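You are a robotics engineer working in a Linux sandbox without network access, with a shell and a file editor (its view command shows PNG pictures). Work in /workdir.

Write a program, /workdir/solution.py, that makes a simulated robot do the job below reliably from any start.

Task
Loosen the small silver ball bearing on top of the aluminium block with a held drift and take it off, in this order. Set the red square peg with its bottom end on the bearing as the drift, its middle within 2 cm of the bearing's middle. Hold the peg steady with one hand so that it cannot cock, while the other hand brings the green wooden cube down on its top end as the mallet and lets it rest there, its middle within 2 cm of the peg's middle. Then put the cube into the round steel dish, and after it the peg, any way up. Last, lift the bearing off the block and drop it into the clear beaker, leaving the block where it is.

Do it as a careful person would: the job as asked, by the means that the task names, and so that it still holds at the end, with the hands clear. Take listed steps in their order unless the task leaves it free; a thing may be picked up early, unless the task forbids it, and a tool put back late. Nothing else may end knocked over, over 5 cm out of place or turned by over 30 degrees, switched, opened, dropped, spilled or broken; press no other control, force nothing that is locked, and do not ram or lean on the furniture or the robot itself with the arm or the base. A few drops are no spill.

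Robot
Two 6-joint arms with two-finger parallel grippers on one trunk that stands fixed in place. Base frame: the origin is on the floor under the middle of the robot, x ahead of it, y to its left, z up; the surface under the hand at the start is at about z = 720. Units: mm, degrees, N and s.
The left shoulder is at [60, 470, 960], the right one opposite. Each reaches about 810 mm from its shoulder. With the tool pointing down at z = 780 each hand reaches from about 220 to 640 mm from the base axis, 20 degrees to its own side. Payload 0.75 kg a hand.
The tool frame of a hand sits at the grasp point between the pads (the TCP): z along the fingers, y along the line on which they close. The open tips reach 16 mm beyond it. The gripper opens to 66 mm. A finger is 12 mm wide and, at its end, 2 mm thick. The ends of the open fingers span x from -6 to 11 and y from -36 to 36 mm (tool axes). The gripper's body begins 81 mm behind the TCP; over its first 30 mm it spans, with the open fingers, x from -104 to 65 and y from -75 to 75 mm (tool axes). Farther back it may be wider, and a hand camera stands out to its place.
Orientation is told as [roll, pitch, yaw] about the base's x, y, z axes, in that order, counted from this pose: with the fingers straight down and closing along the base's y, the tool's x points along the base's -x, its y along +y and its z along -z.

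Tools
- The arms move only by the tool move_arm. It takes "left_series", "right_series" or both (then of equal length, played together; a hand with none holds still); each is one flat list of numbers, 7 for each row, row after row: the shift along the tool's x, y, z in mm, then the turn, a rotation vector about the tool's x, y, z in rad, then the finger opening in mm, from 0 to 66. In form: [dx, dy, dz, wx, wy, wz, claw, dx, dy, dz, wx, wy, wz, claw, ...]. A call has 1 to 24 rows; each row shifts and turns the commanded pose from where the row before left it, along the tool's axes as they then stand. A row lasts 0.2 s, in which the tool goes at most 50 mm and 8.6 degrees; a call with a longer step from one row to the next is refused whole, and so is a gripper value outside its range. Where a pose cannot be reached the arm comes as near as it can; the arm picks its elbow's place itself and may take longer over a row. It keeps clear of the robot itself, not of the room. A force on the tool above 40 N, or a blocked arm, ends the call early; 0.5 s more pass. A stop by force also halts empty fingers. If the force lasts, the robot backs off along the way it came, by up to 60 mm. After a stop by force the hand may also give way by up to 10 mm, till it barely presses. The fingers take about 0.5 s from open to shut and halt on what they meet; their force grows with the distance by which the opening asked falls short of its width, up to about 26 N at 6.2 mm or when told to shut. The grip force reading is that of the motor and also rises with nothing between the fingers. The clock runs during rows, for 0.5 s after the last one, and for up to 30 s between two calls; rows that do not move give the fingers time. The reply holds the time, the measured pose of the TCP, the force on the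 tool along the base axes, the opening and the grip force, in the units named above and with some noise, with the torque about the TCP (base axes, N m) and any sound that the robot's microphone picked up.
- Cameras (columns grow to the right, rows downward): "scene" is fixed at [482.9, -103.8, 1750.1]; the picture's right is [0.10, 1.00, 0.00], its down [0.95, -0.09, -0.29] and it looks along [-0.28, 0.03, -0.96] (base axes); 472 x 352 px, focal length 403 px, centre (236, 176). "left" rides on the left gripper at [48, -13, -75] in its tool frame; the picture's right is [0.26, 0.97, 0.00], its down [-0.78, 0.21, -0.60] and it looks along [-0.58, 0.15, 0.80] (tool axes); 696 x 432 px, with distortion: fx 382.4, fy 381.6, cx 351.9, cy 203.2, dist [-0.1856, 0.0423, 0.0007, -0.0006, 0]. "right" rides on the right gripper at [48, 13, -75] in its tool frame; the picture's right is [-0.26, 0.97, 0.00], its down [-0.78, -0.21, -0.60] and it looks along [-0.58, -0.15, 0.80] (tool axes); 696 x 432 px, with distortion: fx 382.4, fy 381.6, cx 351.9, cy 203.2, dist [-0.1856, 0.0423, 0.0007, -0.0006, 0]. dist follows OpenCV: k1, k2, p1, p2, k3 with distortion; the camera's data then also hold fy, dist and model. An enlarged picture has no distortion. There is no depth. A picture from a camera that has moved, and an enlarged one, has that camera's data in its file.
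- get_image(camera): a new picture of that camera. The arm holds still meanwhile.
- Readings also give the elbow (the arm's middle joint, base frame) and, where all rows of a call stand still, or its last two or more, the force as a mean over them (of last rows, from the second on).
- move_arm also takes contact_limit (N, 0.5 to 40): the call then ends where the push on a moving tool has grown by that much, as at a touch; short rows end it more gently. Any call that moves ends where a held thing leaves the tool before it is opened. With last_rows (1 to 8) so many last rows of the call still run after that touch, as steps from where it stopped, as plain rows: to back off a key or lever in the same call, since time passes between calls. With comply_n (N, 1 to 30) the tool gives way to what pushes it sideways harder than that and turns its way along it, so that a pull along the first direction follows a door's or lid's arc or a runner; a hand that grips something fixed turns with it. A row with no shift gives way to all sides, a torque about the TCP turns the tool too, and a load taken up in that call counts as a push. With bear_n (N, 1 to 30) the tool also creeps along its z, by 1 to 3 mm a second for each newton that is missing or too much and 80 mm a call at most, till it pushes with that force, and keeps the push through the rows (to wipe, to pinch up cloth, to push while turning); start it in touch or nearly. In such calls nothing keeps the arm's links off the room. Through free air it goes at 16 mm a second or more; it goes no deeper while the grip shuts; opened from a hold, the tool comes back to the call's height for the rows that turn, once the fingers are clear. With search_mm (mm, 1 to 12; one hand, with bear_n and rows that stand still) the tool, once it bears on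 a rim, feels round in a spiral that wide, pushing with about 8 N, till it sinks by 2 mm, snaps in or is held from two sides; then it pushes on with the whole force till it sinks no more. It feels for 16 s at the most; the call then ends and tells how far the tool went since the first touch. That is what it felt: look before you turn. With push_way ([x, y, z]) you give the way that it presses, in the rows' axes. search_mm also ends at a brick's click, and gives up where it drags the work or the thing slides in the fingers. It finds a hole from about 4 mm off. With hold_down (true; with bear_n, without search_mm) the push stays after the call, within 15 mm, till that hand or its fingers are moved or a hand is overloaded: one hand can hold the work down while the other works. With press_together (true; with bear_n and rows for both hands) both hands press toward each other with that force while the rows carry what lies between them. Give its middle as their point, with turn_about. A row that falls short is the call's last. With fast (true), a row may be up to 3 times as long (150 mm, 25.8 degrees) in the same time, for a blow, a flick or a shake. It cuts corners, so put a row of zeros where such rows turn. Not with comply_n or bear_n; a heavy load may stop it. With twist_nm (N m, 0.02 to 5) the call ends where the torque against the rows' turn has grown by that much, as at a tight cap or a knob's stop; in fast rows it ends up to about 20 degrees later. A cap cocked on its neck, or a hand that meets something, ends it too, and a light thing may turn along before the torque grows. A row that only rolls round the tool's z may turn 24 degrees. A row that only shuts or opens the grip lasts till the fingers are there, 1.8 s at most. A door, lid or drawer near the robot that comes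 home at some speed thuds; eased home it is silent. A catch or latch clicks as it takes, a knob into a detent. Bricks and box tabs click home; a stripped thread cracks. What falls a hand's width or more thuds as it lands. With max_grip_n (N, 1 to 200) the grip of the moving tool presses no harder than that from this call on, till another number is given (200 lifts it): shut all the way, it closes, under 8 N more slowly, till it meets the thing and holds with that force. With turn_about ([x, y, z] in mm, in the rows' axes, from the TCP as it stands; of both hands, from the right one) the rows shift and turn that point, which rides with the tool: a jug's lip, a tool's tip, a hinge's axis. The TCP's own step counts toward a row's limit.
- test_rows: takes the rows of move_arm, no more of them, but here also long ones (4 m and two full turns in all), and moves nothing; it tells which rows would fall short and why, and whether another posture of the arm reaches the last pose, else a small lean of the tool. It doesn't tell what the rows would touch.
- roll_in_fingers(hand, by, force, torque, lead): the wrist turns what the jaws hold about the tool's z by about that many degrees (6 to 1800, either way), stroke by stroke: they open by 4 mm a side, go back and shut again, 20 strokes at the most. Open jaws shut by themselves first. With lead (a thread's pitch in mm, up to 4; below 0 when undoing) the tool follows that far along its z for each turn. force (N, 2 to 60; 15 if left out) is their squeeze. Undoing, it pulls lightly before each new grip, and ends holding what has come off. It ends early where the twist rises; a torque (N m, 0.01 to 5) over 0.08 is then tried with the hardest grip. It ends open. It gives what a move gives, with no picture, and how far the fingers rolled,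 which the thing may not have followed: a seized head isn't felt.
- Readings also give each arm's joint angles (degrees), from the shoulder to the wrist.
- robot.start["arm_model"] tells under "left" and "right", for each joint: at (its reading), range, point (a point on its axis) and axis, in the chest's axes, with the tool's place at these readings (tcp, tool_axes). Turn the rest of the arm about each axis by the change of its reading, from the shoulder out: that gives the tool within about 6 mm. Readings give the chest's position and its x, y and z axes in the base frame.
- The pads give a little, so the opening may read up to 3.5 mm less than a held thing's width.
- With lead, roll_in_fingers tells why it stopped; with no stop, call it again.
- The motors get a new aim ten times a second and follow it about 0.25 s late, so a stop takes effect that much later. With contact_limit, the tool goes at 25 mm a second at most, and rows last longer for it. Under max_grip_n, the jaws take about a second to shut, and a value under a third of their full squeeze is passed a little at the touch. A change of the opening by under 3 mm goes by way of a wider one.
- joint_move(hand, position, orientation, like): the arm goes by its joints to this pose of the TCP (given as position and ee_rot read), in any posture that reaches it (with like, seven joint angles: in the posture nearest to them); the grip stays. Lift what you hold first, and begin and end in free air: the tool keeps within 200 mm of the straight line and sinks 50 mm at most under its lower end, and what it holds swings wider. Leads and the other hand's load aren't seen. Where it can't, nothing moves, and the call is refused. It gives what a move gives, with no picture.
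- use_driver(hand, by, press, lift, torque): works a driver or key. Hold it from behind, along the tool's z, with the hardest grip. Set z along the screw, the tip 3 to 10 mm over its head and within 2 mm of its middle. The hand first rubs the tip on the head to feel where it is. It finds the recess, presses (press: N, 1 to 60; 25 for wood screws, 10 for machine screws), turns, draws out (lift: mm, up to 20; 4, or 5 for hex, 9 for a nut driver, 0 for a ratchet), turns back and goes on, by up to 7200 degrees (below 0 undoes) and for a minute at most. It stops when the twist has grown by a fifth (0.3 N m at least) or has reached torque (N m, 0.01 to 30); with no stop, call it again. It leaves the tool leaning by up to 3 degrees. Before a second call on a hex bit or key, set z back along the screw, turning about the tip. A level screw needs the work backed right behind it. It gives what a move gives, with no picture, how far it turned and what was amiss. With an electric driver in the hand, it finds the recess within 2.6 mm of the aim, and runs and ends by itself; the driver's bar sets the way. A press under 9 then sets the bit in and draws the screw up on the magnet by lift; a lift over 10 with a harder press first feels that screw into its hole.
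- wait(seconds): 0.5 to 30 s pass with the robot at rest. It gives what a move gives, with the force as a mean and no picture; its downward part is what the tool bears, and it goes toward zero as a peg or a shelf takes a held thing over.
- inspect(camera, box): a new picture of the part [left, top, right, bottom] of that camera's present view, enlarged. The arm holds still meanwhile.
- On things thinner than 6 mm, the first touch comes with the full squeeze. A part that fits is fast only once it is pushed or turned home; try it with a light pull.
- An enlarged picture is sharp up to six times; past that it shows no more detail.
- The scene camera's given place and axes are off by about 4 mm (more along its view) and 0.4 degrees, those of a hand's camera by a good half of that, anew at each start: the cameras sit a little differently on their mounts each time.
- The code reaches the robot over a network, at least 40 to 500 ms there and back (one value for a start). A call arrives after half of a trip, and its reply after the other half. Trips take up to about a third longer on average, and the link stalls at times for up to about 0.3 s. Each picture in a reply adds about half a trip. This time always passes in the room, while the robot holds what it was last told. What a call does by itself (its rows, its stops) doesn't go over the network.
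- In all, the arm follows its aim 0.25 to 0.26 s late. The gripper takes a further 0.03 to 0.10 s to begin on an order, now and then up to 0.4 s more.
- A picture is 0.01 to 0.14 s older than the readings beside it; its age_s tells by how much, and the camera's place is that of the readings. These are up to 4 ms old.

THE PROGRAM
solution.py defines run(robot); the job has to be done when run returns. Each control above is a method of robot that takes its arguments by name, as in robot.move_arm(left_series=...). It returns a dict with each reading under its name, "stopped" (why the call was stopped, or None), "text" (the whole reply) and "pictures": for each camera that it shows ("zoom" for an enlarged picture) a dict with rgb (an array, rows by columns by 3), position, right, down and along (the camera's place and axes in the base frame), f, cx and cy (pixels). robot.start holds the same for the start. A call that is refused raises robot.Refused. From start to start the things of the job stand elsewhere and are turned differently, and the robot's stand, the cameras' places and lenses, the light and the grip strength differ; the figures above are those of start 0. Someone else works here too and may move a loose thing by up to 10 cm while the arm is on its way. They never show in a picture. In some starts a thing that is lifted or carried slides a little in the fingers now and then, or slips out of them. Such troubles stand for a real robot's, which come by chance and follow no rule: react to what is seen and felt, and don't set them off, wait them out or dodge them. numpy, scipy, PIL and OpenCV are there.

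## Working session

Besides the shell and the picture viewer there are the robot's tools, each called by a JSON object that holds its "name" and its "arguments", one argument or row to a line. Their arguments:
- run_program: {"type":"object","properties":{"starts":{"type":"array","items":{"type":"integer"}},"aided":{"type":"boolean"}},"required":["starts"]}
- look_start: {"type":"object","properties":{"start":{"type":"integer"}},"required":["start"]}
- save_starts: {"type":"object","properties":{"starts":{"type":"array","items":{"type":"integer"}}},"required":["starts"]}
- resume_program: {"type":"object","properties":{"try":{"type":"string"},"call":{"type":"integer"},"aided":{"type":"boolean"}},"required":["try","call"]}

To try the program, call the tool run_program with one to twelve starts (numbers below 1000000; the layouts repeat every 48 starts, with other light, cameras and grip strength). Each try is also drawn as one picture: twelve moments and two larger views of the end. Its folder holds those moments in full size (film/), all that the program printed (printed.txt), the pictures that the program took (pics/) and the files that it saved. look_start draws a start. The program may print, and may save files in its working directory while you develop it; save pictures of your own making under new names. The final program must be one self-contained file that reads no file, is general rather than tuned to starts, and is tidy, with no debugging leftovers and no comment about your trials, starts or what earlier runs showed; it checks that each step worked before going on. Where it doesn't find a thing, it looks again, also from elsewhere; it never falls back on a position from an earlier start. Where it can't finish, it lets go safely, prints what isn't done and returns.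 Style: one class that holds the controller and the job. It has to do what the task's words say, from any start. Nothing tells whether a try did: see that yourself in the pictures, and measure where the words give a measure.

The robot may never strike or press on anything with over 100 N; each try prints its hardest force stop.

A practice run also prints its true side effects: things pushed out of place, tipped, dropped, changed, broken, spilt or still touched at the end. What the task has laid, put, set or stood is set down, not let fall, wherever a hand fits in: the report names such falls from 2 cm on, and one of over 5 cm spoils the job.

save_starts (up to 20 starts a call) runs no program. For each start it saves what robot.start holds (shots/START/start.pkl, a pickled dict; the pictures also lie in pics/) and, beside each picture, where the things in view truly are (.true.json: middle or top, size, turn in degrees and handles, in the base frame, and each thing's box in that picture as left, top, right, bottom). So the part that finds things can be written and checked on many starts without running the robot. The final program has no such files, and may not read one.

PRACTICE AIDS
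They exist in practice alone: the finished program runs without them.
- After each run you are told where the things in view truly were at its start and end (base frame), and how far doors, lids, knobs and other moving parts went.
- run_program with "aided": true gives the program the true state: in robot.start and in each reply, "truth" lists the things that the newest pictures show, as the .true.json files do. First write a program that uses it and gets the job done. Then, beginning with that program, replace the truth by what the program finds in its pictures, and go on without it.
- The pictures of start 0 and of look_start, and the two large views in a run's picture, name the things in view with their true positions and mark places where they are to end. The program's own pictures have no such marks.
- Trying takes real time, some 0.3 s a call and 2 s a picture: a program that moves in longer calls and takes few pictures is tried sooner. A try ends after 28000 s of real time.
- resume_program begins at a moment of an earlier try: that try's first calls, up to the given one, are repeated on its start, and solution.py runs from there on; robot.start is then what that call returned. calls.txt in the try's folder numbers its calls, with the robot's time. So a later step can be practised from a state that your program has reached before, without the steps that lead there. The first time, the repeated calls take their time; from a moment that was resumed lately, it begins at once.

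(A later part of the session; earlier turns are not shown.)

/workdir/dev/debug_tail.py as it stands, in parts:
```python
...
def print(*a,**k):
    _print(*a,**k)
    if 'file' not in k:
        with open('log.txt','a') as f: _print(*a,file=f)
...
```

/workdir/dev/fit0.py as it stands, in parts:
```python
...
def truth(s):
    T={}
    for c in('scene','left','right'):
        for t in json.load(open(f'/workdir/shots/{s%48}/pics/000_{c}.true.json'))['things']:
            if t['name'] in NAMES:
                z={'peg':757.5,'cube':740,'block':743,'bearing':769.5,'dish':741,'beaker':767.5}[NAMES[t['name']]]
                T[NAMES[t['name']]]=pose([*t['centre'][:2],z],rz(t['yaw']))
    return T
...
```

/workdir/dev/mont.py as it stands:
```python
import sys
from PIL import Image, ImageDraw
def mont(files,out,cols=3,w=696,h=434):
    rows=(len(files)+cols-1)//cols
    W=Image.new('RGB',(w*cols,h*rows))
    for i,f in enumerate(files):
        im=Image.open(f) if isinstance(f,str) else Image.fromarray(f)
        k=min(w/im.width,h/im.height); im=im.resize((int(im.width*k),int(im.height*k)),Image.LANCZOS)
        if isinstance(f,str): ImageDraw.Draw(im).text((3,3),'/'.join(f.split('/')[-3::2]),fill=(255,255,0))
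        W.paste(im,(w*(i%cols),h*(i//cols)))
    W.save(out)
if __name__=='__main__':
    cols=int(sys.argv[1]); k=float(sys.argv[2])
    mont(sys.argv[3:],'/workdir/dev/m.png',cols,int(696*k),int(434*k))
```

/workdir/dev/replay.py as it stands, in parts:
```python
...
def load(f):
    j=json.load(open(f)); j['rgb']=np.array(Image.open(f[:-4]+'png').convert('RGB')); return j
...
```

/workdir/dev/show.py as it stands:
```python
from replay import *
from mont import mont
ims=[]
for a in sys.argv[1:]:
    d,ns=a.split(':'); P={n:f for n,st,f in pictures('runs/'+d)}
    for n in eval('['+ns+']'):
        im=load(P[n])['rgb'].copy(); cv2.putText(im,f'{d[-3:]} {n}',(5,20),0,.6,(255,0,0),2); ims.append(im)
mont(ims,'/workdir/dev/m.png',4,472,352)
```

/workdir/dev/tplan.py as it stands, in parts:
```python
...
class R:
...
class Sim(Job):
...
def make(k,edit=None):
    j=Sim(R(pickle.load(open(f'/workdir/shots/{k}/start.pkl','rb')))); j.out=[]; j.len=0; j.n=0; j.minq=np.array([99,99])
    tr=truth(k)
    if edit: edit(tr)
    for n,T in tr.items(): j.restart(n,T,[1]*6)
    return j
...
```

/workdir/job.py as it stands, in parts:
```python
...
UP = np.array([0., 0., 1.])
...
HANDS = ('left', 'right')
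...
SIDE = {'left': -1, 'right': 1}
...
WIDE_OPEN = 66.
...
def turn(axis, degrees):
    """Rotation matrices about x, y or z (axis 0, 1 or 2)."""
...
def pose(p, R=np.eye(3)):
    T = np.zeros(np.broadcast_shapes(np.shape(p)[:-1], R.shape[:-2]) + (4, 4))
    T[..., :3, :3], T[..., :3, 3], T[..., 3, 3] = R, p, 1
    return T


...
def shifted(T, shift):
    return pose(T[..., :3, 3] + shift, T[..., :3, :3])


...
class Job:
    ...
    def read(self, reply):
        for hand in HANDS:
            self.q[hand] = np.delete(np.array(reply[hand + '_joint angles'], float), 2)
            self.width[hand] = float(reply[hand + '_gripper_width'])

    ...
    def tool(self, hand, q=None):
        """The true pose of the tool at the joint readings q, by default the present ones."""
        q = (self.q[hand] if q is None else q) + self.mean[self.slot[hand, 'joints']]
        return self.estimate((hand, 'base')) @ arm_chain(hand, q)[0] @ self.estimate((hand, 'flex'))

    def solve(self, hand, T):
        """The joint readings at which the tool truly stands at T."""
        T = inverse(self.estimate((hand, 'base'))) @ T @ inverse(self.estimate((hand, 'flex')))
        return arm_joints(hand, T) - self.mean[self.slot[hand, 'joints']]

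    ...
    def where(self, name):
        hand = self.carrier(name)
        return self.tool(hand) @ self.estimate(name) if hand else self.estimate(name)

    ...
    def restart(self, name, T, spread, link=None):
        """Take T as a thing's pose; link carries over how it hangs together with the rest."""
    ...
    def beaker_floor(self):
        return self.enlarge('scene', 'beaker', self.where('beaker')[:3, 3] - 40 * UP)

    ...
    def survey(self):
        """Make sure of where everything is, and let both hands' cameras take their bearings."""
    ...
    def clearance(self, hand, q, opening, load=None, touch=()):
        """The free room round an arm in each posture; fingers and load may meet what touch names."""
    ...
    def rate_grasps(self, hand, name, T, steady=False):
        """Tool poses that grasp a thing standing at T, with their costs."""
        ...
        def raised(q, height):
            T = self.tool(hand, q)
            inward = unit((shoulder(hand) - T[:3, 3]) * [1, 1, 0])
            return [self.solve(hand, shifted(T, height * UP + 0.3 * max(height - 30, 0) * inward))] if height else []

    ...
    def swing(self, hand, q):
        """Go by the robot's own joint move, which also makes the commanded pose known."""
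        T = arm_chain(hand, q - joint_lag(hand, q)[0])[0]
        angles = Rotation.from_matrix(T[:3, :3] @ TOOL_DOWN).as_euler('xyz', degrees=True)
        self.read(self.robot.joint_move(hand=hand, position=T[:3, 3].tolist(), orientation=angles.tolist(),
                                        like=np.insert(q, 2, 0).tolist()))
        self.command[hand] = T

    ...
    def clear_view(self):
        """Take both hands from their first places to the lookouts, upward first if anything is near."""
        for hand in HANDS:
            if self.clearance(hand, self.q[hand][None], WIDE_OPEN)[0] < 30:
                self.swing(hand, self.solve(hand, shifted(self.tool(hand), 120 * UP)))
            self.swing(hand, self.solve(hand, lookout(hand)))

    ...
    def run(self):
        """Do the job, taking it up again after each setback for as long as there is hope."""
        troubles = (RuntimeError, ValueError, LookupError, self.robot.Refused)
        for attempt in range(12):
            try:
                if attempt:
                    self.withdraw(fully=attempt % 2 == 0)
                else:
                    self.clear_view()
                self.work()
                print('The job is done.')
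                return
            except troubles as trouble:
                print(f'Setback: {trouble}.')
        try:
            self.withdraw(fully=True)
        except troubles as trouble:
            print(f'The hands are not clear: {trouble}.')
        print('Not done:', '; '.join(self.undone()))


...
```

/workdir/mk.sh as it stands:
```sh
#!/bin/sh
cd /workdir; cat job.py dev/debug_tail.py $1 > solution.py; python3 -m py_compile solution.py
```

```bash
cd /workdir && head -8 runs/021_start218/calls.txt | cut -c1-300; cat dev/tstart.py; cat dev/tplan.py
```

```text
1 1.6 s wait
2 7.2 s move_arm
3 11.8 s move_arm
4 17.3 s move_arm
5 21.9 s move_arm
6 22.0 s get_image
7 22.5 s inspect
8 22.8 s get_image
from tplan import *
for k in range(60):
    j=make(k); o=[]
    tr=truth(k); b=tr['block'][:2,3]
    for h in HANDS:
        g=arm_joints(h,lookout(h)); path=np.linspace(j.q[h],g,30)
        c=j.clearance(h,path,66); p=j.tool(h)[:3,3]
        # tower as it truly stands
        cen,rad=map(lambda a:np.concatenate(a,-2) if a[0].ndim>1 else np.concatenate(a),zip(j.arm_spheres(h,path),j.tip_spheres(h,path,66,None)))
        lo=np.array([b[0]+40-210,b[1]+862-95,720]); hi=np.array([b[0]+40+210,b[1]+862+95,1070])
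        o.append(f"{h[0]} {p} min {c.min():.0f} tower {(box_distance(cen,lo,hi)-rad).min():.0f} z {j.tool(h,path)[:,2,3].min():.0f}")
        j.q[h]=g
    print(k,*o)
import sys,pickle,time; sys.path[:0]=['/workdir','/workdir/dev']
import numpy as np
from job import *
from fit0 import truth
np.set_printoptions(precision=0,suppress=True,linewidth=200)
class R:
    Refused=KeyError
    def __init__(s,st): s.start=st
    def wait(s,seconds): return None
class Sim(Job):
    def read(s,r):
        if r: super().read(r)
    def swing(s,h,q): s.q[h]=q
    def follow(s,h,path,pace,start=None):
        s.q[h]=path[-1].copy(); s.len+=np.linalg.norm(np.diff(s.tool(h,path)[:,:3,3],axis=0),axis=1).sum(); s.n+=1
        s.minq=np.minimum(s.minq,[path[:,2].min(),path[:,4].min()]); return np.zeros(6)
    def lower(s,h,T): s.q[h]=s.solve(h,T)
    def set_fingers(s,h,o):
        s.opening[h]=o[-1]; s.width[h]=o[-1]
        if o[-1]==0: s.width[h]=SIZE[s.cur][0]-1
    def look(s,h,aim=None): return dict.fromkeys(SIZE,True)
    def glance(s): pass
    def steady_peg(s): pass
    def still_there(s,*a): return True
    def survey(s): pass
    def desc(s,h,touch):
        T=s.tool(h); t=np.degrees(np.arctan2(-T[2,0],-T[2,2])); q=s.q[h]
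        return f"{h[0]}{t:.0f}/{s.clearance(h,q[None],*s.burden(h),touch=touch)[0]:.0f}/{strain(q):.1f}"
    def grasp(s,h,name,T):
        s.cur=name; super().grasp(h,name,T); s.width[h],w=s.roomy_opening(h,name,T),s.width[h]
        s.out.append(name[:2]+':'+s.desc(h,(name,'table')+(('block',) if name=='bearing' else ()))); s.width[h]=w
    def detach(s,h,target):
        s.out.append('>'+target[:3]+':'+s.desc(h,(target,'block','table') if target not in WALL else ('table',))+(f' d{815-s.where("bearing")[2,3]:.0f}' if target=='beaker' else '')); super().detach(h,target)
def make(k,edit=None):
    j=Sim(R(pickle.load(open(f'/workdir/shots/{k}/start.pkl','rb')))); j.out=[]; j.len=0; j.n=0; j.minq=np.array([99,99])
    tr=truth(k)
    if edit: edit(tr)
    for n,T in tr.items(): j.restart(n,T,[1]*6)
    return j
if __name__=='__main__':
  for k in eval(sys.argv[1]):
    j=make(k); t0=time.time()
    import io,contextlib; b=io.StringIO()
    with contextlib.redirect_stdout(b): j.run()
    e=b.getvalue().replace('The job is done.','').replace('\n',' ')
    print(k,' '.join(j.out),f'{j.len/1000:.1f}m {j.n} {time.time()-t0:.0f}s',j.minq,e,flush=True)
```

{"name": "save_starts", "arguments": {
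  "starts": [218]
}}

```text
shots/218: start.pkl, pics/000_scene.true.json, pics/000_right.true.json, pics/000_left.true.json
```

```bash
cd /workdir/dev && export OMP_NUM_THREADS=1 OPENBLAS_NUM_THREADS=1; python3 - <<'E'
from tplan import *
for k in list(range(60))+[218]:
    j=Sim(R(pickle.load(open(f'/workdir/shots/{k}/start.pkl','rb'))))
    for h in HANDS:
        c=j.clearance(h,j.q[h][None],66)[0]
        if c<45 or k==218: print(k,h,j.tool(h)[:3,3],j.q[h],round(c),j.solve(h,shifted(j.tool(h),120*UP)))
E
```

```text
33 left [ 306.  739. 1067.] [-48.   2.  86.  -0.  94. -48.] -21 [-47.   9.  53.  -0. 120. -48.]
49 left [ 323.  722. 1047.] [-44.   2.  90.   0.  90. -44.] -41 [-44.   7.  60.   0. 115. -44.]
59 left [ 335.  704. 1000.] [-40.   2. 100.  -0.  79. -40.] -87 [-40.   2.  76.  -0. 102. -40.]
218 left [ 273.   97. 1074.] [60. 15. 68.  0. 98. 60.] 30 [60. nan nan nan nan nan]
218 right [ 275.  -92. 1072.] [60. 16. 67.  0. 98. 60.] 30 [60. nan nan nan nan nan]
```

{"name": "save_starts", "arguments": {
  "starts": [1000,1001,1002,1003,1004,1005,1006,1007,1008,1009,1010,1011,1012,1013,1014,1015,1016,1017,1018,1019]
}}

```text
shots/1000: start.pkl, pics/000_scene.true.json, pics/000_right.true.json, pics/000_left.true.json
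shots/1001: start.pkl, pics/000_scene.true.json, pics/000_right.true.json, pics/000_left.true.json
shots/1002: start.pkl, pics/000_scene.true.json, pics/000_right.true.json, pics/000_left.true.json
shots/1003: start.pkl, pics/000_scene.true.json, pics/000_right.true.json, pics/000_left.true.json
shots/1004: start.pkl, pics/000_scene.true.json, pics/000_right.true.json, pics/000_left.true.json
shots/1005: start.pkl, pics/000_scene.true.json, pics/000_right.true.json, pics/000_left.true.json
shots/1006: start.pkl, pics/000_scene.true.json, pics/000_right.true.json, pics/000_left.true.json
shots/1007: start.pkl, pics/000_scene.true.json, pics/000_right.true.json, pics/000_left.true.json
shots/1008: start.pkl, pics/000_scene.true.json, pics/000_right.true.json, pics/000_left.true.json
shots/1009: start.pkl, pics/000_scene.true.json, pics/000_right.true.json, pics/000_left.true.json
shots/1010: start.pkl, pics/000_scene.true.json, pics/000_right.true.json, pics/000_left.true.json
shots/1011: start.pkl, pics/000_scene.true.json, pics/000_right.true.json, pics/000_left.true.json
shots/1012: start.pkl, pics/000_scene.true.json, pics/000_right.true.json, pics/000_left.true.json
shots/1013: start.pkl, pics/000_scene.true.json, pics/000_right.true.json, pics/000_left.true.json
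shots/1014: start.pkl, pics/000_scene.true.json, pics/000_right.true.json, pics/000_left.true.json
shots/1015: start.pkl, pics/000_scene.true.json, pics/000_right.true.json, pics/000_left.true.json
shots/1016: start.pkl, pics/000_scene.true.json, pics/000_right.true.json, pics/000_left.true.json
shots/1017: start.pkl, pics/000_scene.true.json, pics/000_right.true.json, pics/000_left.true.json
shots/1018: start.pkl, pics/000_scene.true.json, pics/000_right.true.json, pics/000_left.true.json
shots/1019: start.pkl, pics/000_scene.true.json, pics/000_right.true.json, pics/000_left.true.json
```

{"name": "save_starts", "arguments": {
  "starts": [1020,1021,1022,1023,1024,1025,1026,1027,1028,1029,1030,1031,1032,1033,1034,1035,1036,1037,1038,1039]
}}

```text
shots/1020: start.pkl, pics/000_scene.true.json, pics/000_right.true.json, pics/000_left.true.json
shots/1021: start.pkl, pics/000_scene.true.json, pics/000_right.true.json, pics/000_left.true.json
shots/1022: start.pkl, pics/000_scene.true.json, pics/000_right.true.json, pics/000_left.true.json
shots/1023: start.pkl, pics/000_scene.true.json, pics/000_right.true.json, pics/000_left.true.json
shots/1024: start.pkl, pics/000_scene.true.json, pics/000_right.true.json, pics/000_left.true.json
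shots/1025: start.pkl, pics/000_scene.true.json, pics/000_right.true.json, pics/000_left.true.json
start 1026: the simulator could not run this start; take another
shots/1027: start.pkl, pics/000_scene.true.json, pics/000_right.true.json, pics/000_left.true.json
shots/1028: start.pkl, pics/000_scene.true.json, pics/000_right.true.json, pics/000_left.true.json
shots/1029: start.pkl, pics/000_scene.true.json, pics/000_right.true.json, pics/000_left.true.json
shots/1030: start.pkl, pics/000_scene.true.json, pics/000_right.true.json, pics/000_left.true.json
shots/1031: start.pkl, pics/000_scene.true.json, pics/000_right.true.json, pics/000_left.true.json
shots/1032: start.pkl, pics/000_scene.true.json, pics/000_right.true.json, pics/000_left.true.json
shots/1033: start.pkl, pics/000_scene.true.json, pics/000_right.true.json, pics/000_left.true.json
shots/1034: start.pkl, pics/000_scene.true.json, pics/000_right.true.json, pics/000_left.true.json
shots/1035: start.pkl, pics/000_scene.true.json, pics/000_right.true.json, pics/000_left.true.json
shots/1036: start.pkl, pics/000_scene.true.json, pics/000_right.true.json, pics/000_left.true.json
shots/1037: start.pkl, pics/000_scene.true.json, pics/000_right.true.json, pics/000_left.true.json
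shots/1038: start.pkl, pics/000_scene.true.json, pics/000_right.true.json, pics/000_left.true.json
shots/1039: start.pkl, pics/000_scene.true.json, pics/000_right.true.json, pics/000_left.true.json
```

{"name": "save_starts", "arguments": {
  "starts": [1040,1041,1042,1043,1044,1045,1046,1047,1048,1049,1050,1051,1052,1053,1054,1055,1056,1057,1058,1059]
}}

```text
shots/1040: start.pkl, pics/000_scene.true.json, pics/000_right.true.json, pics/000_left.true.json
shots/1041: start.pkl, pics/000_scene.true.json, pics/000_right.true.json, pics/000_left.true.json
shots/1042: start.pkl, pics/000_scene.true.json, pics/000_right.true.json, pics/000_left.true.json
shots/1043: start.pkl, pics/000_scene.true.json, pics/000_right.true.json, pics/000_left.true.json
shots/1044: start.pkl, pics/000_scene.true.json, pics/000_right.true.json, pics/000_left.true.json
shots/1045: start.pkl, pics/000_scene.true.json, pics/000_right.true.json, pics/000_left.true.json
shots/1046: start.pkl, pics/000_scene.true.json, pics/000_right.true.json, pics/000_left.true.json
shots/1047: start.pkl, pics/000_scene.true.json, pics/000_right.true.json, pics/000_left.true.json
shots/1048: start.pkl, pics/000_scene.true.json, pics/000_right.true.json, pics/000_left.true.json
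shots/1049: start.pkl, pics/000_scene.true.json, pics/000_right.true.json, pics/000_left.true.json
shots/1050: start.pkl, pics/000_scene.true.json, pics/000_right.true.json, pics/000_left.true.json
shots/1051: start.pkl, pics/000_scene.true.json, pics/000_right.true.json, pics/000_left.true.json
shots/1052: start.pkl, pics/000_scene.true.json, pics/000_right.true.json, pics/000_left.true.json
shots/1053: start.pkl, pics/000_scene.true.json, pics/000_right.true.json, pics/000_left.true.json
shots/1054: start.pkl, pics/000_scene.true.json, pics/000_right.true.json, pics/000_left.true.json
shots/1055: start.pkl, pics/000_scene.true.json, pics/000_right.true.json, pics/000_left.true.json
shots/1056: start.pkl, pics/000_scene.true.json, pics/000_right.true.json, pics/000_left.true.json
shots/1057: start.pkl, pics/000_scene.true.json, pics/000_right.true.json, pics/000_left.true.json
shots/1058: start.pkl, pics/000_scene.true.json, pics/000_right.true.json, pics/000_left.true.json
shots/1059: start.pkl, pics/000_scene.true.json, pics/000_right.true.json, pics/000_left.true.json
```

```bash
cd /workdir/dev && export OMP_NUM_THREADS=1 OPENBLAS_NUM_THREADS=1; python3 - <<'E'
from tplan import *
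import os,json
P=[];C=[]
for k in sorted(int(x) for x in os.listdir('/workdir/shots')):
    if not os.path.exists(f'/workdir/shots/{k}/start.pkl'): continue
    st=pickle.load(open(f'/workdir/shots/{k}/start.pkl','rb')); j=Sim(R(st))
    C.append(np.r_[st['pictures']['scene']['position'],st['pictures']['scene']['f'],st['chest position']])
    for h in HANDS:
        c=j.clearance(h,j.q[h][None],66)[0]; P.append(np.r_[j.tool(h)[:3,3]*[1,-SIDE[h],1],j.q[h]])
        if c<35 and k>100: print(k,h,j.tool(h)[:3,3],j.q[h],round(c),j.solve(h,shifted(j.tool(h),120*UP)))
    if k>=1000:
        a,b=truth(k),truth(k%48); d=max(np.abs(a[n][:3,3]-b[n][:3,3]).max() for n in a if n in b)
        if d>2: print(k,'layout differs',d)
P=np.array(P);C=np.array(C); print(P.min(0),P.max(0)); print(np.sort(P[:,2])[:10]); print(C.min(0),C.max(0))
E
```

```text
218 left [ 273.   97. 1074.] [60. 15. 68.  0. 98. 60.] 30 [60. nan nan nan nan nan]
218 right [ 275.  -92. 1072.] [60. 16. 67.  0. 98. 60.] 30 [60. nan nan nan nan nan]
1007 left [ 282.   66. 1068.] [ 61.  22.  58.   0. 101.  61.] 34 [61. nan nan nan nan nan]
1007 right [ 264. -121. 1097.] [ 60.  10.  70.   0. 100.  60.] 34 [60. nan nan nan nan nan]
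[261.   7. 999. -48. -15.  28.  -0.  79. -48.] [ 438.  739. 1117.   64.   40.  109.    0.  113.   63.]
[ 999.  999.  999.  999.  999.  999.  999.  999. 1000. 1000.]
[-120. -405. 1671.  305.   -0.   -0.  960.] [ 706.  654. 2126.  484.    0.    0.  960.]
```

```bash
cd /workdir && python3 - <<'E'
s=open('job.py').read()
a="""            if self.clearance(hand, self.q[hand][None], WIDE_OPEN)[0] < 30:
                self.swing(hand, self.solve(hand, shifted(self.tool(hand), 120 * UP)))
"""
b="""            raised = self.solve(hand, shifted(self.tool(hand), 120 * UP))
            if raised[2] > 25 and self.clearance(hand, self.q[hand][None], WIDE_OPEN)[0] < 30:
                self.swing(hand, raised)
"""
assert a in s
s=s.replace(a,b)
a='''upward first if anything is near."""'''
b='''upward first if anything is near.

        A hand whose elbow is nearly straight is as high as it gets.
        """'''
open('job.py','w').write(s)
t=open('dev/tplan.py').read()
t=t.replace("    def survey(s): pass\n","    def survey(s): pass\n    def beaker_floor(s): return 1\n    def swing(s,h,q):\n        assert np.isfinite(q).all(); s.q[h]=q\n")
open('dev/tplan.py','w').write(t)
E
cd dev; export OMP_NUM_THREADS=1 OPENBLAS_NUM_THREADS=1; (python3 tplan.py "[218,33,1003]" > p0.txt 2>&1 &) ; python3 tplan.py "[1007,59,1010]" > p1.txt 2>&1; sleep 20; cat p0.txt p1.txt | cut -c1-330
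```

```text
218 pe:l40/46/0.0 >bea:l40/56/0.1 pe:l-65/17/0.5 cu:r25/32/0.0 >peg:r25/19/0.0 cu:r25/23/0.0 >dis:r25/11/0.0 pe:r15/40/0.0 >dis:r15/17/0.0 be:l30/31/0.4 >bea:l-0/6/0.0 d6 7.7m 47 24s [56. 33.]  
33 pe:l30/42/0.2 >bea:l30/68/0.0 pe:l65/19/0.7 cu:r20/48/0.0 >tab:r20/42/0.0 cu:r40/24/0.1 >peg:r40/14/0.3 cu:r40/21/0.4 >dis:r40/12/0.0 pe:l35/39/0.0 >dis:l35/14/0.2 be:l20/35/0.1 >bea:l0/7/0.0 d6 9.0m 57 24s [51. 30.] Setback: the right hand cannot bring the cube to the peg.  
1003 pe:l30/39/0.0 >bea:l30/107/0.0 pe:l-60/30/0.3 cu:r25/48/0.0 >peg:r25/16/0.0 cu:r25/25/0.0 >dis:r25/11/0.0 pe:r25/40/0.0 >dis:r25/17/0.0 be:l20/72/0.2 >bea:l0/7/0.0 d6 7.3m 47 22s [58. 40.]  
1007 pe:r20/19/0.0 >bea:r20/97/0.0 pe:l-60/30/0.2 cu:r10/51/0.0 >peg:r10/16/0.0 cu:r10/25/0.0 >dis:r10/10/0.0 pe:r5/41/0.0 >dis:r5/17/0.0 be:l25/68/0.1 >bea:l-0/7/0.0 d6 7.0m 47 30s [59. 37.]  
59 pe:l30/4/0.2 >bea:l30/110/0.6 pe:l-65/17/0.8 cu:r20/46/0.1 >peg:r20/19/0.0 cu:r20/21/0.0 >dis:r20/12/0.0 pe:r15/40/0.0 >dis:r15/17/0.0 be:l30/65/0.4 >bea:l0/6/0.0 d6 7.5m 47 23s [50. 29.]  
1010 pe:l30/44/0.0 >bea:l30/96/0.0 pe:l-60/30/0.2 cu:r10/51/0.0 >peg:r10/16/0.0 cu:r10/25/0.0 >dis:r10/10/0.0 pe:r5/41/0.0 >dis:r5/17/0.0 be:r5/77/0.0 >bea:r10/7/0.0 d-0 7.1m 47 37s [59. 37.]  
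```

```bash
cd /workdir && ./mk.sh && cp job.py dev/job_v9.py
```

```text
(no output)
```

{"name": "run_program", "arguments": {
  "starts": [221,222,223,224,225,226,227,228,229,230,231,232],
  "aided": true
}}

```text
start 221: the program ran to its end; ended at 433 s after 218 calls; force stops 0; side effects: none; picture: runs/026_start221/film.png
truly, at the start (base frame, mm): square peg middle [495.0, 217.0, 757.0], turned 139.0 degrees; ball bearing middle [420.0, -50.0, 769.0], turned -90.0 degrees; wooden cube middle [505.0, -218.0, 740.0], turned 9.0 degrees; steel parts dish middle [307.0, -292.0, 741.0], turned -143.0 degrees; lab beaker middle [279.0, 29.0, 767.0], turned 114.0 degrees; aluminium block middle [420.0, -50.0, 743.0], turned -90.0 degrees
truly, at the end (base frame, mm): square peg middle [331.0, -305.0, 771.0], turned 60.0 degrees; ball bearing middle [292.0, 21.0, 727.0], turned -50.0 degrees; wooden cube middle [285.0, -281.0, 754.0], turned 60.0 degrees; steel parts dish middle [307.0, -292.0, 741.0], turned -143.0 degrees; lab beaker middle [279.0, 29.0, 767.0], turned 114.0 degrees; log book middle [458.0, 810.0, 1060.0], turned -88.0 degrees; video lead middle [616.0, 457.0, 755.0]; computer tower middle [460.0, 812.0, 888.0], turned -90.0 degrees
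The job is done.

start 222: the program ran to its end; ended at 404 s after 201 calls; force stops 0; side effects: none; picture: runs/026_start222/film.png
truly, at the start (base frame, mm): square peg middle [465.0, 141.0, 757.0], turned 156.0 degrees; ball bearing middle [470.0, -50.0, 769.0], turned -90.0 degrees; wooden cube middle [561.0, -306.0, 740.0], turned 134.0 degrees; steel parts dish middle [334.0, -272.0, 741.0], turned 67.0 degrees; lab beaker middle [268.0, 55.0, 767.0], turned -119.0 degrees; aluminium block middle [470.0, -50.0, 743.0], turned -90.0 degrees
truly, at the end (base frame, mm): square peg middle [348.0, -296.0, 771.0], turned 119.0 degrees; ball bearing middle [265.0, 47.0, 727.0], turned -89.0 degrees; wooden cube middle [323.0, -250.0, 754.0], turned -150.0 degrees; steel parts dish middle [334.0, -272.0, 741.0], turned 67.0 degrees; lab beaker middle [268.0, 55.0, 767.0], turned -119.0 degrees; log book middle [508.0, 810.0, 1060.0], turned -88.0 degrees; computer tower middle [510.0, 812.0, 888.0], turned -90.0 degrees; video lead middle [666.0, 457.0, 755.0]
The job is done.

start 223: the program ran to its end; ended at 385 s after 202 calls; force stops 0; side effects: none; picture: runs/026_start223/film.png
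truly, at the start (base frame, mm): square peg middle [526.0, 50.0, 757.0], turned -62.0 degrees; ball bearing middle [420.0, -50.0, 769.0], turned -90.0 degrees; wooden cube middle [543.0, -253.0, 740.0], turned -111.0 degrees; steel parts dish middle [278.0, -203.0, 741.0], turned 41.0 degrees; lab beaker middle [252.0, 64.0, 767.0], turned -73.0 degrees; aluminium block middle [420.0, -50.0, 743.0], turned -90.0 degrees
truly, at the end (base frame, mm): square peg middle [300.0, -217.0, 771.0], turned -31.0 degrees; ball bearing middle [252.0, 63.0, 727.0], turned -82.0 degrees; wooden cube middle [258.0, -191.0, 754.0], turned -31.0 degrees; steel parts dish middle [278.0, -203.0, 741.0], turned 41.0 degrees; lab beaker middle [252.0, 64.0, 767.0], turned -73.0 degrees; log book middle [458.0, 810.0, 1060.0], turned -88.0 degrees; video lead middle [616.0, 457.0, 755.0]; computer tower middle [460.0, 812.0, 888.0], turned -90.0 degrees
The job is done.

start 224: the program ran to its end; ended at 447 s after 227 calls; force stops 0; side effects: none; picture: runs/026_start224/film.png
truly, at the start (base frame, mm): square peg middle [447.0, 203.0, 757.0], turned 26.0 degrees; ball bearing middle [470.0, 0.0, 769.0], turned -90.0 degrees; wooden cube middle [531.0, -84.0, 740.0], turned -148.0 degrees; steel parts dish middle [304.0, -149.0, 741.0], turned -152.0 degrees; lab beaker middle [303.0, 73.0, 767.0], turned 7.0 degrees; aluminium block middle [470.0, 0.0, 743.0], turned -90.0 degrees
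truly, at the end (base frame, mm): square peg middle [317.0, -170.0, 771.0], turned 30.0 degrees; ball bearing middle [304.0, 74.0, 727.0], turned -86.0 degrees; wooden cube middle [293.0, -126.0, 754.0], turned -151.0 degrees; steel parts dish middle [304.0, -149.0, 741.0], turned -152.0 degrees; lab beaker middle [303.0, 73.0, 767.0], turned 7.0 degrees; log book middle [508.0, 860.0, 1060.0], turned -88.0 degrees; video lead middle [666.0, 507.0, 755.0]
The job is done.

start 225: the program ran to its end; ended at 465 s after 247 calls; force stops 0; side effects: none; picture: runs/026_start225/film.png
truly, at the start (base frame, mm): square peg middle [613.0, 141.0, 757.0], turned 64.0 degrees; ball bearing middle [520.0, 50.0, 769.0], turned -90.0 degrees; wooden cube middle [572.0, -198.0, 740.0], turned -65.0 degrees; steel parts dish middle [347.0, -144.0, 741.0], turned 73.0 degrees; lab beaker middle [405.0, 164.0, 767.0], turned 135.0 degrees; aluminium block middle [520.0, 50.0, 743.0], turned -90.0 degrees
truly, at the end (base frame, mm): square peg middle [326.0, -133.0, 771.0], turned 45.0 degrees; ball bearing middle [390.0, 176.0, 727.0], turned -177.0 degrees; wooden cube middle [370.0, -155.0, 754.0], turned 150.0 degrees; steel parts dish middle [347.0, -144.0, 741.0], turned 73.0 degrees; lab beaker middle [405.0, 164.0, 767.0], turned 135.0 degrees
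Setback: the right hand cannot bring the cube to the peg.
The job is done.

start 226: the program ran to its end; ended at 419 s after 203 calls; force stops 0; side effects: none; picture: runs/026_start226/film.png
truly, at the start (base frame, mm): square peg middle [588.0, 153.0, 757.0], turned 2.0 degrees; ball bearing middle [470.0, 0.0, 769.0], turned -90.0 degrees; wooden cube middle [588.0, -252.0, 740.0], turned -81.0 degrees; steel parts dish middle [362.0, -140.0, 741.0], turned -106.0 degrees; lab beaker middle [363.0, 34.0, 767.0], turned -91.0 degrees; aluminium block middle [470.0, 0.0, 743.0], turned -90.0 degrees; keyboard middle [750.0, 240.0, 733.0], turned -87.0 degrees
truly, at the end (base frame, mm): square peg middle [340.0, -125.0, 771.0], turned 59.0 degrees; ball bearing middle [361.0, 30.0, 727.0], turned -73.0 degrees; wooden cube middle [384.0, -149.0, 754.0], turned 150.0 degrees; steel parts dish middle [362.0, -140.0, 741.0], turned -106.0 degrees; lab beaker middle [363.0, 34.0, 767.0], turned -91.0 degrees; log book middle [508.0, 860.0, 1060.0], turned -88.0 degrees; video lead middle [666.0, 507.0, 755.0]
The job is done.

start 227: the program ran to its end; ended at 639 s after 279 calls; force stops 0; side effects: none; picture: runs/026_start227/film.png
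truly, at the start (base frame, mm): square peg middle [478.0, 18.0, 757.0], turned 31.0 degrees; ball bearing middle [470.0, -100.0, 769.0], turned -90.0 degrees; wooden cube middle [556.0, -130.0, 740.0], turned 141.0 degrees; steel parts dish middle [294.0, -234.0, 741.0], turned -10.0 degrees; lab beaker middle [302.0, 164.0, 767.0], turned -61.0 degrees; aluminium block middle [470.0, -100.0, 743.0], turned -90.0 degrees
truly, at the end (base frame, mm): square peg middle [283.0, -209.0, 771.0], turned 29.0 degrees; ball bearing middle [305.0, 164.0, 727.0], turned -86.0 degrees; wooden cube middle [308.0, -253.0, 754.0], turned -151.0 degrees; steel parts dish middle [294.0, -234.0, 741.0], turned -10.0 degrees; lab beaker middle [302.0, 164.0, 767.0], turned -61.0 degrees; log book middle [508.0, 760.0, 1060.0], turned -88.0 degrees; computer tower middle [510.0, 762.0, 888.0], turned -90.0 degrees; video lead middle [666.0, 408.0, 755.0]
Setback: the cube has been moved.
The job is done.

start 228: the program ran to its end; ended at 469 s after 195 calls; force stops 0; side effects: none; picture: runs/026_start228/film.png
truly, at the start (base frame, mm): square peg middle [417.0, 69.0, 757.0], turned -8.0 degrees; ball bearing middle [420.0, -50.0, 769.0], turned -90.0 degrees; wooden cube middle [526.0, -106.0, 740.0], turned 36.0 degrees; steel parts dish middle [308.0, -290.0, 741.0], turned 61.0 degrees; lab beaker middle [258.0, 65.0, 767.0], turned -121.0 degrees; aluminium block middle [420.0, -50.0, 743.0], turned -90.0 degrees
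truly, at the end (base frame, mm): square peg middle [295.0, -266.0, 771.0], turned 30.0 degrees; ball bearing middle [256.0, 63.0, 727.0], turned -85.0 degrees; wooden cube middle [320.0, -310.0, 754.0], turned 120.0 degrees; steel parts dish middle [308.0, -290.0, 741.0], turned 61.0 degrees; lab beaker middle [258.0, 65.0, 767.0], turned -121.0 degrees; log book middle [458.0, 810.0, 1060.0], turned -88.0 degrees; video lead middle [616.0, 457.0, 755.0]; computer tower middle [460.0, 812.0, 888.0], turned -90.0 degrees
The job is done.

start 229: the program ran to its end; ended at 449 s after 196 calls; force stops 0; side effects: none; picture: runs/026_start229/film.png
truly, at the start (base frame, mm): square peg middle [358.0, 83.0, 757.0], turned 26.0 degrees; ball bearing middle [470.0, 0.0, 769.0], turned -90.0 degrees; wooden cube middle [564.0, -222.0, 740.0], turned -34.0 degrees; steel parts dish middle [304.0, -237.0, 741.0], turned 41.0 degrees; lab beaker middle [405.0, 167.0, 767.0], turned 133.0 degrees; aluminium block middle [470.0, 0.0, 743.0], turned -90.0 degrees
truly, at the end (base frame, mm): square peg middle [317.0, -259.0, 771.0], turned 30.0 degrees; ball bearing middle [404.0, 170.0, 727.0], turned -90.0 degrees; wooden cube middle [291.0, -217.0, 754.0], turned 120.0 degrees; steel parts dish middle [304.0, -237.0, 741.0], turned 41.0 degrees; lab beaker middle [405.0, 167.0, 767.0], turned 133.0 degrees; log book middle [508.0, 860.0, 1060.0], turned -88.0 degrees; video lead middle [666.0, 508.0, 755.0]
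The job is done.

start 230: the program ran to its end; ended at 429 s after 204 calls; force stops 0; side effects: none; picture: runs/026_start230/film.png
truly, at the start (base frame, mm): square peg middle [373.0, 168.0, 757.0], turned 59.0 degrees; ball bearing middle [420.0, -50.0, 769.0], turned -90.0 degrees; wooden cube middle [459.0, -361.0, 740.0], turned -180.0 degrees; steel parts dish middle [306.0, -328.0, 741.0], turned 148.0 degrees; lab beaker middle [307.0, 7.0, 767.0], turned -68.0 degrees; aluminium block middle [420.0, -50.0, 743.0], turned -90.0 degrees
truly, at the end (base frame, mm): square peg middle [284.0, -314.0, 771.0], turned -121.0 degrees; ball bearing middle [304.0, -7.0, 727.0], turned -86.0 degrees; wooden cube middle [329.0, -340.0, 754.0], turned -121.0 degrees; steel parts dish middle [306.0, -328.0, 741.0], turned 148.0 degrees; lab beaker middle [307.0, 7.0, 767.0], turned -68.0 degrees; log book middle [458.0, 810.0, 1060.0], turned -88.0 degrees; video lead middle [616.0, 457.0, 755.0]; computer tower middle [460.0, 812.0, 888.0], turned -90.0 degrees
The job is done.

start 231: the program ran to its end; ended at 471 s after 276 calls; force stops 0; side effects: none; picture: runs/026_start231/film.png
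truly, at the start (base frame, mm): square peg middle [355.0, 71.0, 757.0], turned 77.0 degrees; ball bearing middle [470.0, 0.0, 769.0], turned -90.0 degrees; wooden cube middle [550.0, -226.0, 740.0], turned 1.0 degrees; steel parts dish middle [302.0, -128.0, 741.0], turned -179.0 degrees; lab beaker middle [273.0, 123.0, 767.0], turned 142.0 degrees; aluminium block middle [470.0, 0.0, 743.0], turned -90.0 degrees
truly, at the end (base frame, mm): square peg middle [316.0, -149.0, 771.0], turned 120.0 degrees; ball bearing middle [268.0, 129.0, 727.0], turned -103.0 degrees; wooden cube middle [291.0, -106.0, 754.0], turned 120.0 degrees; steel parts dish middle [302.0, -128.0, 741.0], turned -179.0 degrees; lab beaker middle [273.0, 123.0, 767.0], turned 142.0 degrees; log book middle [508.0, 860.0, 1060.0], turned -88.0 degrees; video lead middle [666.0, 507.0, 755.0]
Setback: the right camera does not see the cube in its place.
The job is done.

start 232: the program ran to its end; ended at 488 s after 217 calls; force stops 0; side effects: none; picture: runs/026_start232/film.png
truly, at the start (base frame, mm): square peg middle [436.0, 259.0, 757.0], turned 139.0 degrees; ball bearing middle [470.0, 0.0, 769.0], turned -90.0 degrees; wooden cube middle [508.0, -307.0, 740.0], turned -11.0 degrees; steel parts dish middle [309.0, -127.0, 741.0], turned 49.0 degrees; lab beaker middle [323.0, 42.0, 767.0], turned 102.0 degrees; aluminium block middle [470.0, 0.0, 743.0], turned -90.0 degrees
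truly, at the end (base frame, mm): square peg middle [324.0, -150.0, 771.0], turned -150.0 degrees; ball bearing middle [320.0, 48.0, 727.0], turned -85.0 degrees; wooden cube middle [298.0, -108.0, 754.0], turned 29.0 degrees; steel parts dish middle [309.0, -127.0, 741.0], turned 49.0 degrees; lab beaker middle [323.0, 42.0, 767.0], turned 102.0 degrees; log book middle [508.0, 860.0, 1060.0], turned -88.0 degrees; video lead middle [666.0, 507.0, 755.0]
The job is done.
```

```bash
cd /workdir && python3 dev/digest.py runs/026_* | cut -c1-240; echo; grep -B9 -A3 "Setback" runs/026_start231/log.txt | cut -c1-170; echo; grep -B3 -A3 "Setback" runs/026_start227/log.txt | cut -c1-170; grep -h "find scene cube" runs/026_*/log.txt runs/021_*/log.txt | sed 's/.*\] \[/[/' | tr '\n' ' '
```

```text
026_start221 lpe35 [1] lpe-60 rcu10 [0] rcu10 rpe5 rbe5 bc0.170
026_start222 lpe40 SLID4 [1] lpe-65 rcu15 [1] rcu15 SLID4 rpe15 rbe15 bc0.262
026_start223 lpe30 [1] lpe-60 rcu10 [3] rcu10 rpe5 rbe10 bc0.341
026_start224 rcu20 >table lpe35 [3] lpe-60 rcu25 [0] rcu25 rpe25 lbe20 bc0.300
026_start225 lpe30 [3] lpe65 rcu20 <<Setback: the right hand cannot bring the cube to the peg.>> >table rcu40 SLID4 [3] rcu40 SLID6 lpe35 lbe20 bc0.274
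026_start226 lpe35 SLID4 [3] lpe-65 rcu25 [4] rcu25 rpe25 lbe15 bc0.298
026_start227 rcu15 >table rpe30 [1] lpe-65 rcu10 <find scene cube [> <<Setback: the cube has been moved.>> rcu15 >table lpe-65 rcu10 [1] rcu10 rpe10 rbe10 bc0.274
026_start228 lpe30 [2] lpe-60 rcu10 [1] rcu10 SLID10 rpe5 rbe10 bc0.333
026_start229 lpe30 [3] lpe-60 rcu25 [2] rcu25 rpe25 lbe20 bc0.318
026_start230 lpe30 [1] lpe-60 rcu10 [1] rcu10 rpe5 rbe5 bc0.244
026_start231 rpe30 [1] lpe-60 rcu25 <find scene cube False> MISS:cube <find scene cube False> MISS:cube <<Setback: the right camera does not see the cube in its place.>> <find scene cube False> <find left cube False> <find scene cube False>
026_start232 lpe30 [4] lpe-65 rcu25 SLID3 SLID4 [4] rcu25 SLID3 rpe30 lbe20 bc0.244

[59 102s]   width 23.0 force 32.1
[61 104s] look l peg | peg 0.83/1 |  pe[ 1 -1  1] be[ 1 -2  1] cu[ 0 -1  0] 
[61 104s] GRASP right cube [ 550.1 -230.1  746.9] tilt 25 q [ 18.  52.  73.  29.  52. -92.]
[70 111s] find scene cube False [0, 0, 0, 0, 0, 0]
[70 111s] glance cube! 0.00/0, cube! 0.00/0, peg 0.87/1, dish 0.50/2, bloc 0.78/2, beak 0.74/1
[71 111s] look r cube | fing 0.74/0, cube! 0.00/0, bloc 0.70/2, cube! 0.00/1 |  pe[ 1 -1  0] be[ 0 -2  1] cu[-95 -31   0] 
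[80 117s] find scene cube False [0, 0, 0, 0, 0, 0]
[80 117s] glance cube! 0.00/0, cube! 0.00/0, peg 0.86/1, dish 0.50/2, bloc 0.77/1, beak 0.74/1
[81 117s] look r cube | fing 0.90/0, cube! 0.00/0, peg 0.86/3, bloc 0.70/2, cube! 0.00/1 |  pe[ 1 -1  0] be[ 0 -2  1] cu[-95 -31   0] 
Setback: the right camera does not see the cube in its place.
[91 127s] find scene cube False [0, 0, 0, 0, 0, 0]
[93 133s] look l peg | fing 0.95/1, peg 0.86/0, bloc 0.63/2 |  pe[ 1 -1  1] be[ 0 -2  1] cu[-95 -31   0] 
[99 148s] look l  | fing 0.76/0, peg 0.90/1, bloc 0.76/2 |  pe[ 0 -1  1] be[ 0 -2  1] 

[85 192s] GRASP right cube [ 502.  -269.4  747.5] tilt 10 q [ 22.  40.  93.   8.  41. -49.]
[91 199s] find scene cube [ 530.4 -180.3  740. ] [0, 0.88]
[91 199s] glance cube! 0.00/0, cube! 0.00/0, cube 0.88/1
Setback: the cube has been moved.
[100 210s] look l  | peg 0.79/0 |  pe[3 3 0] be[2 3 0] cu[1 4 0] 
[101 210s] look r  | fing 0.87/0, cube 0.88/1, peg 0.89/3, dish! 0.51/0, bloc 0.63/2 |  pe[2 3 0] be[2 3 0] cu[2 4 0] 
[103 222s] look l peg | fing 0.83/0, peg 0.83/0, bloc! 0.57/1 |  pe[2 3 1] be[2 3 0] cu[2 4 0] 
[0.89] [0.87] [0.87] [0.9] [0.88] [0.87] [0.88] [0, 0.88] [0.89] [0.84] [0.73, 0, 0, 0, 0] [0.88] [70 111s] find scene cube False [0, 0, 0, 0, 0, 0] [80 117s] find scene cube False [0, 0, 0, 0, 0, 0] [91 127s] find scene cube False [0, 0, 0, 0, 0, 0] [112 148s] find scene cube False [0, 0, 0, 0, 0, 0] [0.87] [0.81] [0.89] [0, 0.89] [0.87] [0.67, 0, 0, 0, 0] [0.87] [0.75, 0, 0, 0, 0] [0.88] [0.9] [0.88] [0.74, 0, 0, 0, 0] [0.89] [0.87] [68 117s] find scene cube False [0, 0, 0, 0, 0, 0] [79 124s] find scene cube False [0, 0, 0, 0, 0, 0] [0, 0.88] 
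```

```bash
cd /workdir && sed -n '/99 148s/,+9p' runs/026_start231/log.txt | cut -c1-170; grep -h "find scene cube" runs/021_start218/log.txt runs/026_*/log.txt runs/020_*/log.txt | grep "0, 0, 0" | cut -c1-100; grep -c . runs/026_start231/calls.txt; python3 dev/show.py 026_start231:85,86,87,88,106,107,108,109
```

```text
[99 148s] look l  | fing 0.76/0, peg 0.90/1, bloc 0.76/2 |  pe[ 0 -1  1] be[ 0 -2  1] 
[106 148s] find left cube False [0, 0, 0, 0, 0, 0]
[112 148s] find scene cube False [0, 0, 0, 0, 0, 0]
[114 157s] look r  | fing 0.92/0, peg 0.85/8, bloc 0.67/1 |  pe[ 0 -1  1] be[ 0 -2  1] 
[117 157s] find right cube [ 646.1 -193.6  740. ] [0, 0.9]
[121 157s] look l  | fing 0.77/0, cube 0.87/2, peg 0.90/1, bloc 0.76/2 |  pe[ 0 -1  1] be[ 0 -1  1] cu[-1 -1  0] 
[122 157s] look r  | fing 0.93/0, cube 0.88/4, peg 0.83/6, bloc 0.67/1 |  pe[ 0 -1  1] be[ 0 -1  1] cu[-1 -1  0] 
[122 157s] GRASP left peg [473.6  11.3 806.7] tilt -60 q [33. 57. 67. 73. 57. 64.]
[127 174s] look l peg | fing 0.92/0, peg 0.88/1, dish! 0.42/1, bloc 0.64/5 |  pe[ 0 -1  1] be[ 0 -2  1] cu[-1 -1  0] 
[130 179s] look l peg | fing 0.95/1, peg 0.88/0, bloc 0.70/1 |  pe[ 0 -1  1] be[ 0 -2  1] cu[ 0 -1  0] 
[15 22s] find scene cube [ 506.2 -308.5  740. ] [0.74, 0, 0, 0, 0]
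[12 5s] find scene cube [ 445.7 -357.   740. ] [0.73, 0, 0, 0, 0]
[70 111s] find scene cube False [0, 0, 0, 0, 0, 0]
[80 117s] find scene cube False [0, 0, 0, 0, 0, 0]
[91 127s] find scene cube False [0, 0, 0, 0, 0, 0]
[112 148s] find scene cube False [0, 0, 0, 0, 0, 0]
[12 5s] find scene cube [ 437.3 -193.7  740. ] [0.74, 0, 0, 0, 0]
[91 164s] find scene cube [ 402.  -150.8  740. ] [0.73, 0.74, 0, 0, 0, 0]
[12 5s] find scene cube [ 348.1 -146.8  740. ] [0.72, 0, 0, 0, 0]
276
```

View /workdir/dev/m.png

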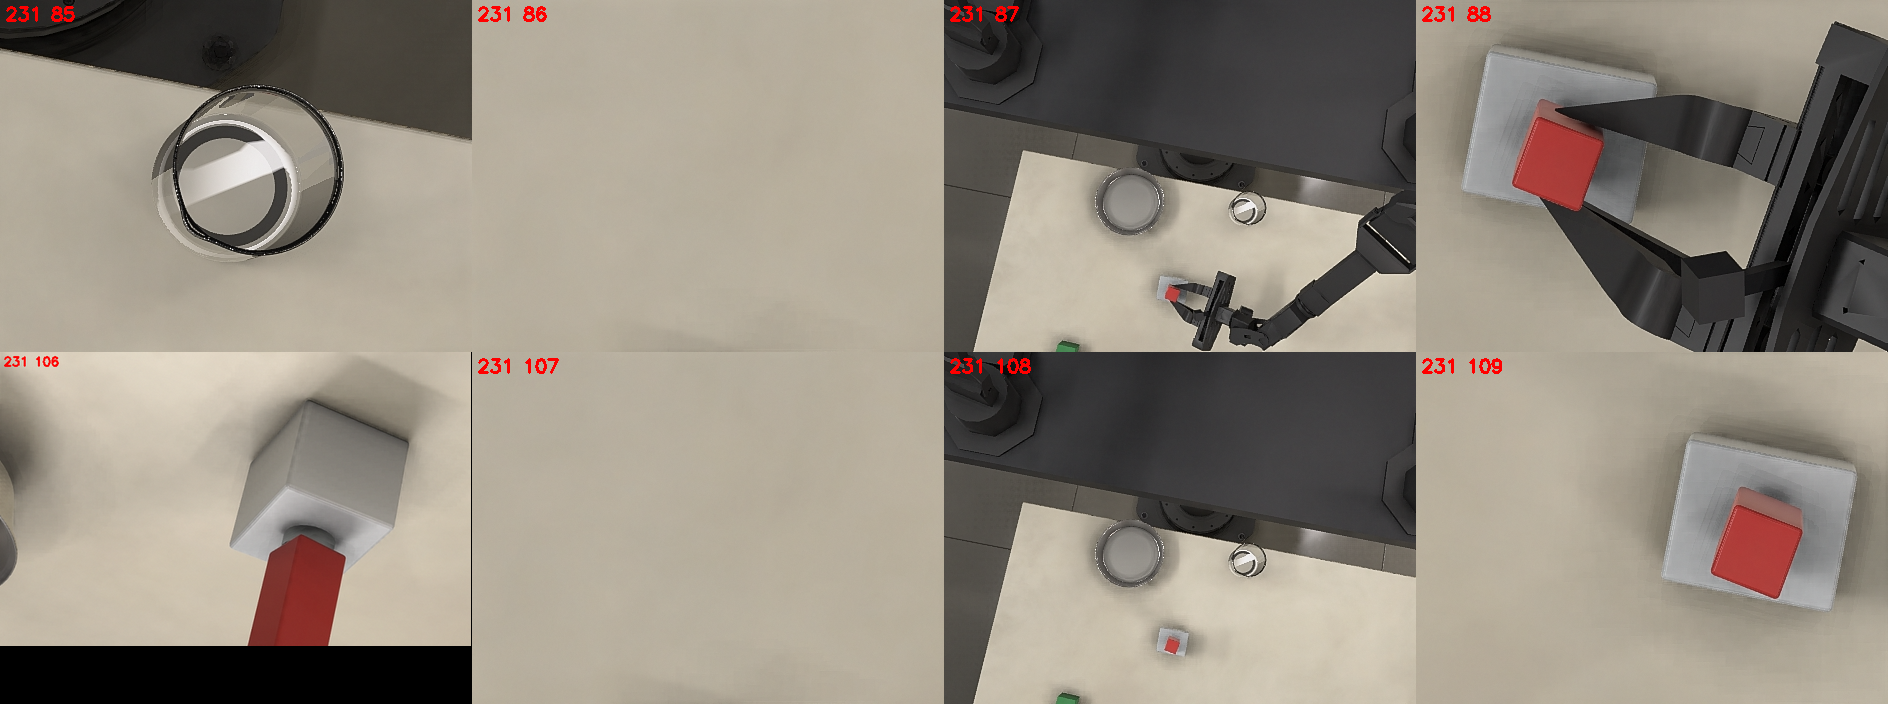

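```bash
cd /workdir/dev && export OMP_NUM_THREADS=1 OPENBLAS_NUM_THREADS=1; cat > treach.py <<'E'
from tplan import *
name=sys.argv[1]
P=np.array([truth(k)[name][:2,3] for k in range(48)]); print(name,P.min(0),P.max(0))
j=make(5); j.clear_view(); j.mallet='right'
for n in('dish','beaker','block','bearing','cube','peg'):
    if n!=name: j.restart(n,shifted(j.where(n),[0,0,-1000]),[1]*6)
for y in (range(-450,1,75) if name=='cube' else range(-100,376,75)):
    row=[]
    for x in range(240,721,40):
        ok=0
        for yaw in (0,22,45,67):
            T=pose([x,y,740 if name=='cube' else 757.5],turn(2,yaw)); j.restart(name,T,[1]*6)
            ok+=any(np.isfinite(j.rate_grasps(h,name,T)[1].min()) for h in HANDS)
        near=np.linalg.norm(P-[x,y],axis=1).min()<100
        row.append(f"{ok}{'*' if near else ' '}")
    print(f'{y:5d}',' '.join(row))
print('     ',' '.join(f'{x//10}' for x in range(240,721,40)))
E
python3 treach.py cube > p0.txt & python3 treach.py peg > p1.txt; wait; cat p0.txt p1.txt
```

```text
cube [ 342. -362.] [588. -83.]
 -450 4  4  4  4  4* 4* 4* 4* 4  4  4  4  2 
 -375 4  4  4* 4* 4* 4* 4* 4* 4* 4* 4  4  4 
 -300 4  4  4  4* 4* 4* 4* 4* 4* 4* 4* 4  2 
 -225 4  4* 4* 4* 4* 4* 4* 4* 4* 4* 4* 3* 0 
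 -150 4  4* 4* 4* 4* 4* 4* 4* 4* 4* 4* 1  0 
  -75 4  4* 4* 4* 4* 4* 4* 4* 4* 4* 1  0  0 
    0 4  4  4  4  4* 4* 4* 3* 3* 0  0  0  0 
      24 28 32 36 40 44 48 52 56 60 64 68 72
peg [310. -68.] [613. 259.]
 -100 4  4* 4* 4* 4* 4* 4* 4* 4* 4* 4  2  0 
  -25 4* 4* 4* 4* 4* 4* 4* 4* 4* 3* 0  0  0 
   50 4* 4* 4* 4* 4* 4* 4* 4* 4* 4* 2* 0* 0 
  125 4* 4* 4* 4* 4* 4* 4* 4* 4* 4* 4* 2* 0 
  200 4  4* 4* 4* 4* 4* 4* 4* 4* 4* 4* 3* 3 
  275 4  4  4  4* 4* 4* 4* 4* 4* 4* 4* 4  3 
  350 4  4  4  4  4* 4* 4  4  4* 4  4  4  4 
      24 28 32 36 40 44 48 52 56 60 64 68 72
```

```bash
cd /workdir && python3 - <<'E'
s=open('job.py').read()
a='"""Do the job, taking it up again after each setback for as long as there is hope."""'
b='"""Do the job, taking it up again after a setback; at worst, let go and tell what is left."""'
assert a in s
s=s.replace(a,b)
a="""            if raised[2] > 25 and self.clearance(hand, self.q[hand][None], WIDE_OPEN)[0] < 30:
"""
b="""            reachable = raised[2] > 25      # the elbow stays bent
            if reachable and self.clearance(hand, self.q[hand][None], WIDE_OPEN)[0] < 30:
"""
assert a in s
s=s.replace(a,b)
open('job.py','w').write(s)
E
cp job.py solution.py; cp job.py dev/job_v10.py; python3 -m py_compile solution.py; grep -n "open(\|truth\|pickle\|debug\|print(" solution.py; cd dev; export OMP_NUM_THREADS=1 OPENBLAS_NUM_THREADS=1; python3 tplan.py "[49]" | cut -c1-260
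```

```text
1613:                print('The job is done.')
1616:                print(f'Setback: {trouble}.')
1620:            print(f'The hands are not clear: {trouble}.')
1621:        print('Not done:', '; '.join(self.undone()))
49 pe:l30/44/0.1 >bea:l30/38/0.0 pe:l-65/17/0.4 cu:r25/38/0.0 >peg:r25/21/0.0 cu:r25/25/0.0 >dis:r25/11/0.0 pe:r25/40/0.0 >dis:r25/17/0.0 be:l20/26/0.2 >bea:l-0/7/0.0 d6 7.6m 48 27s [53. 46.]  
```

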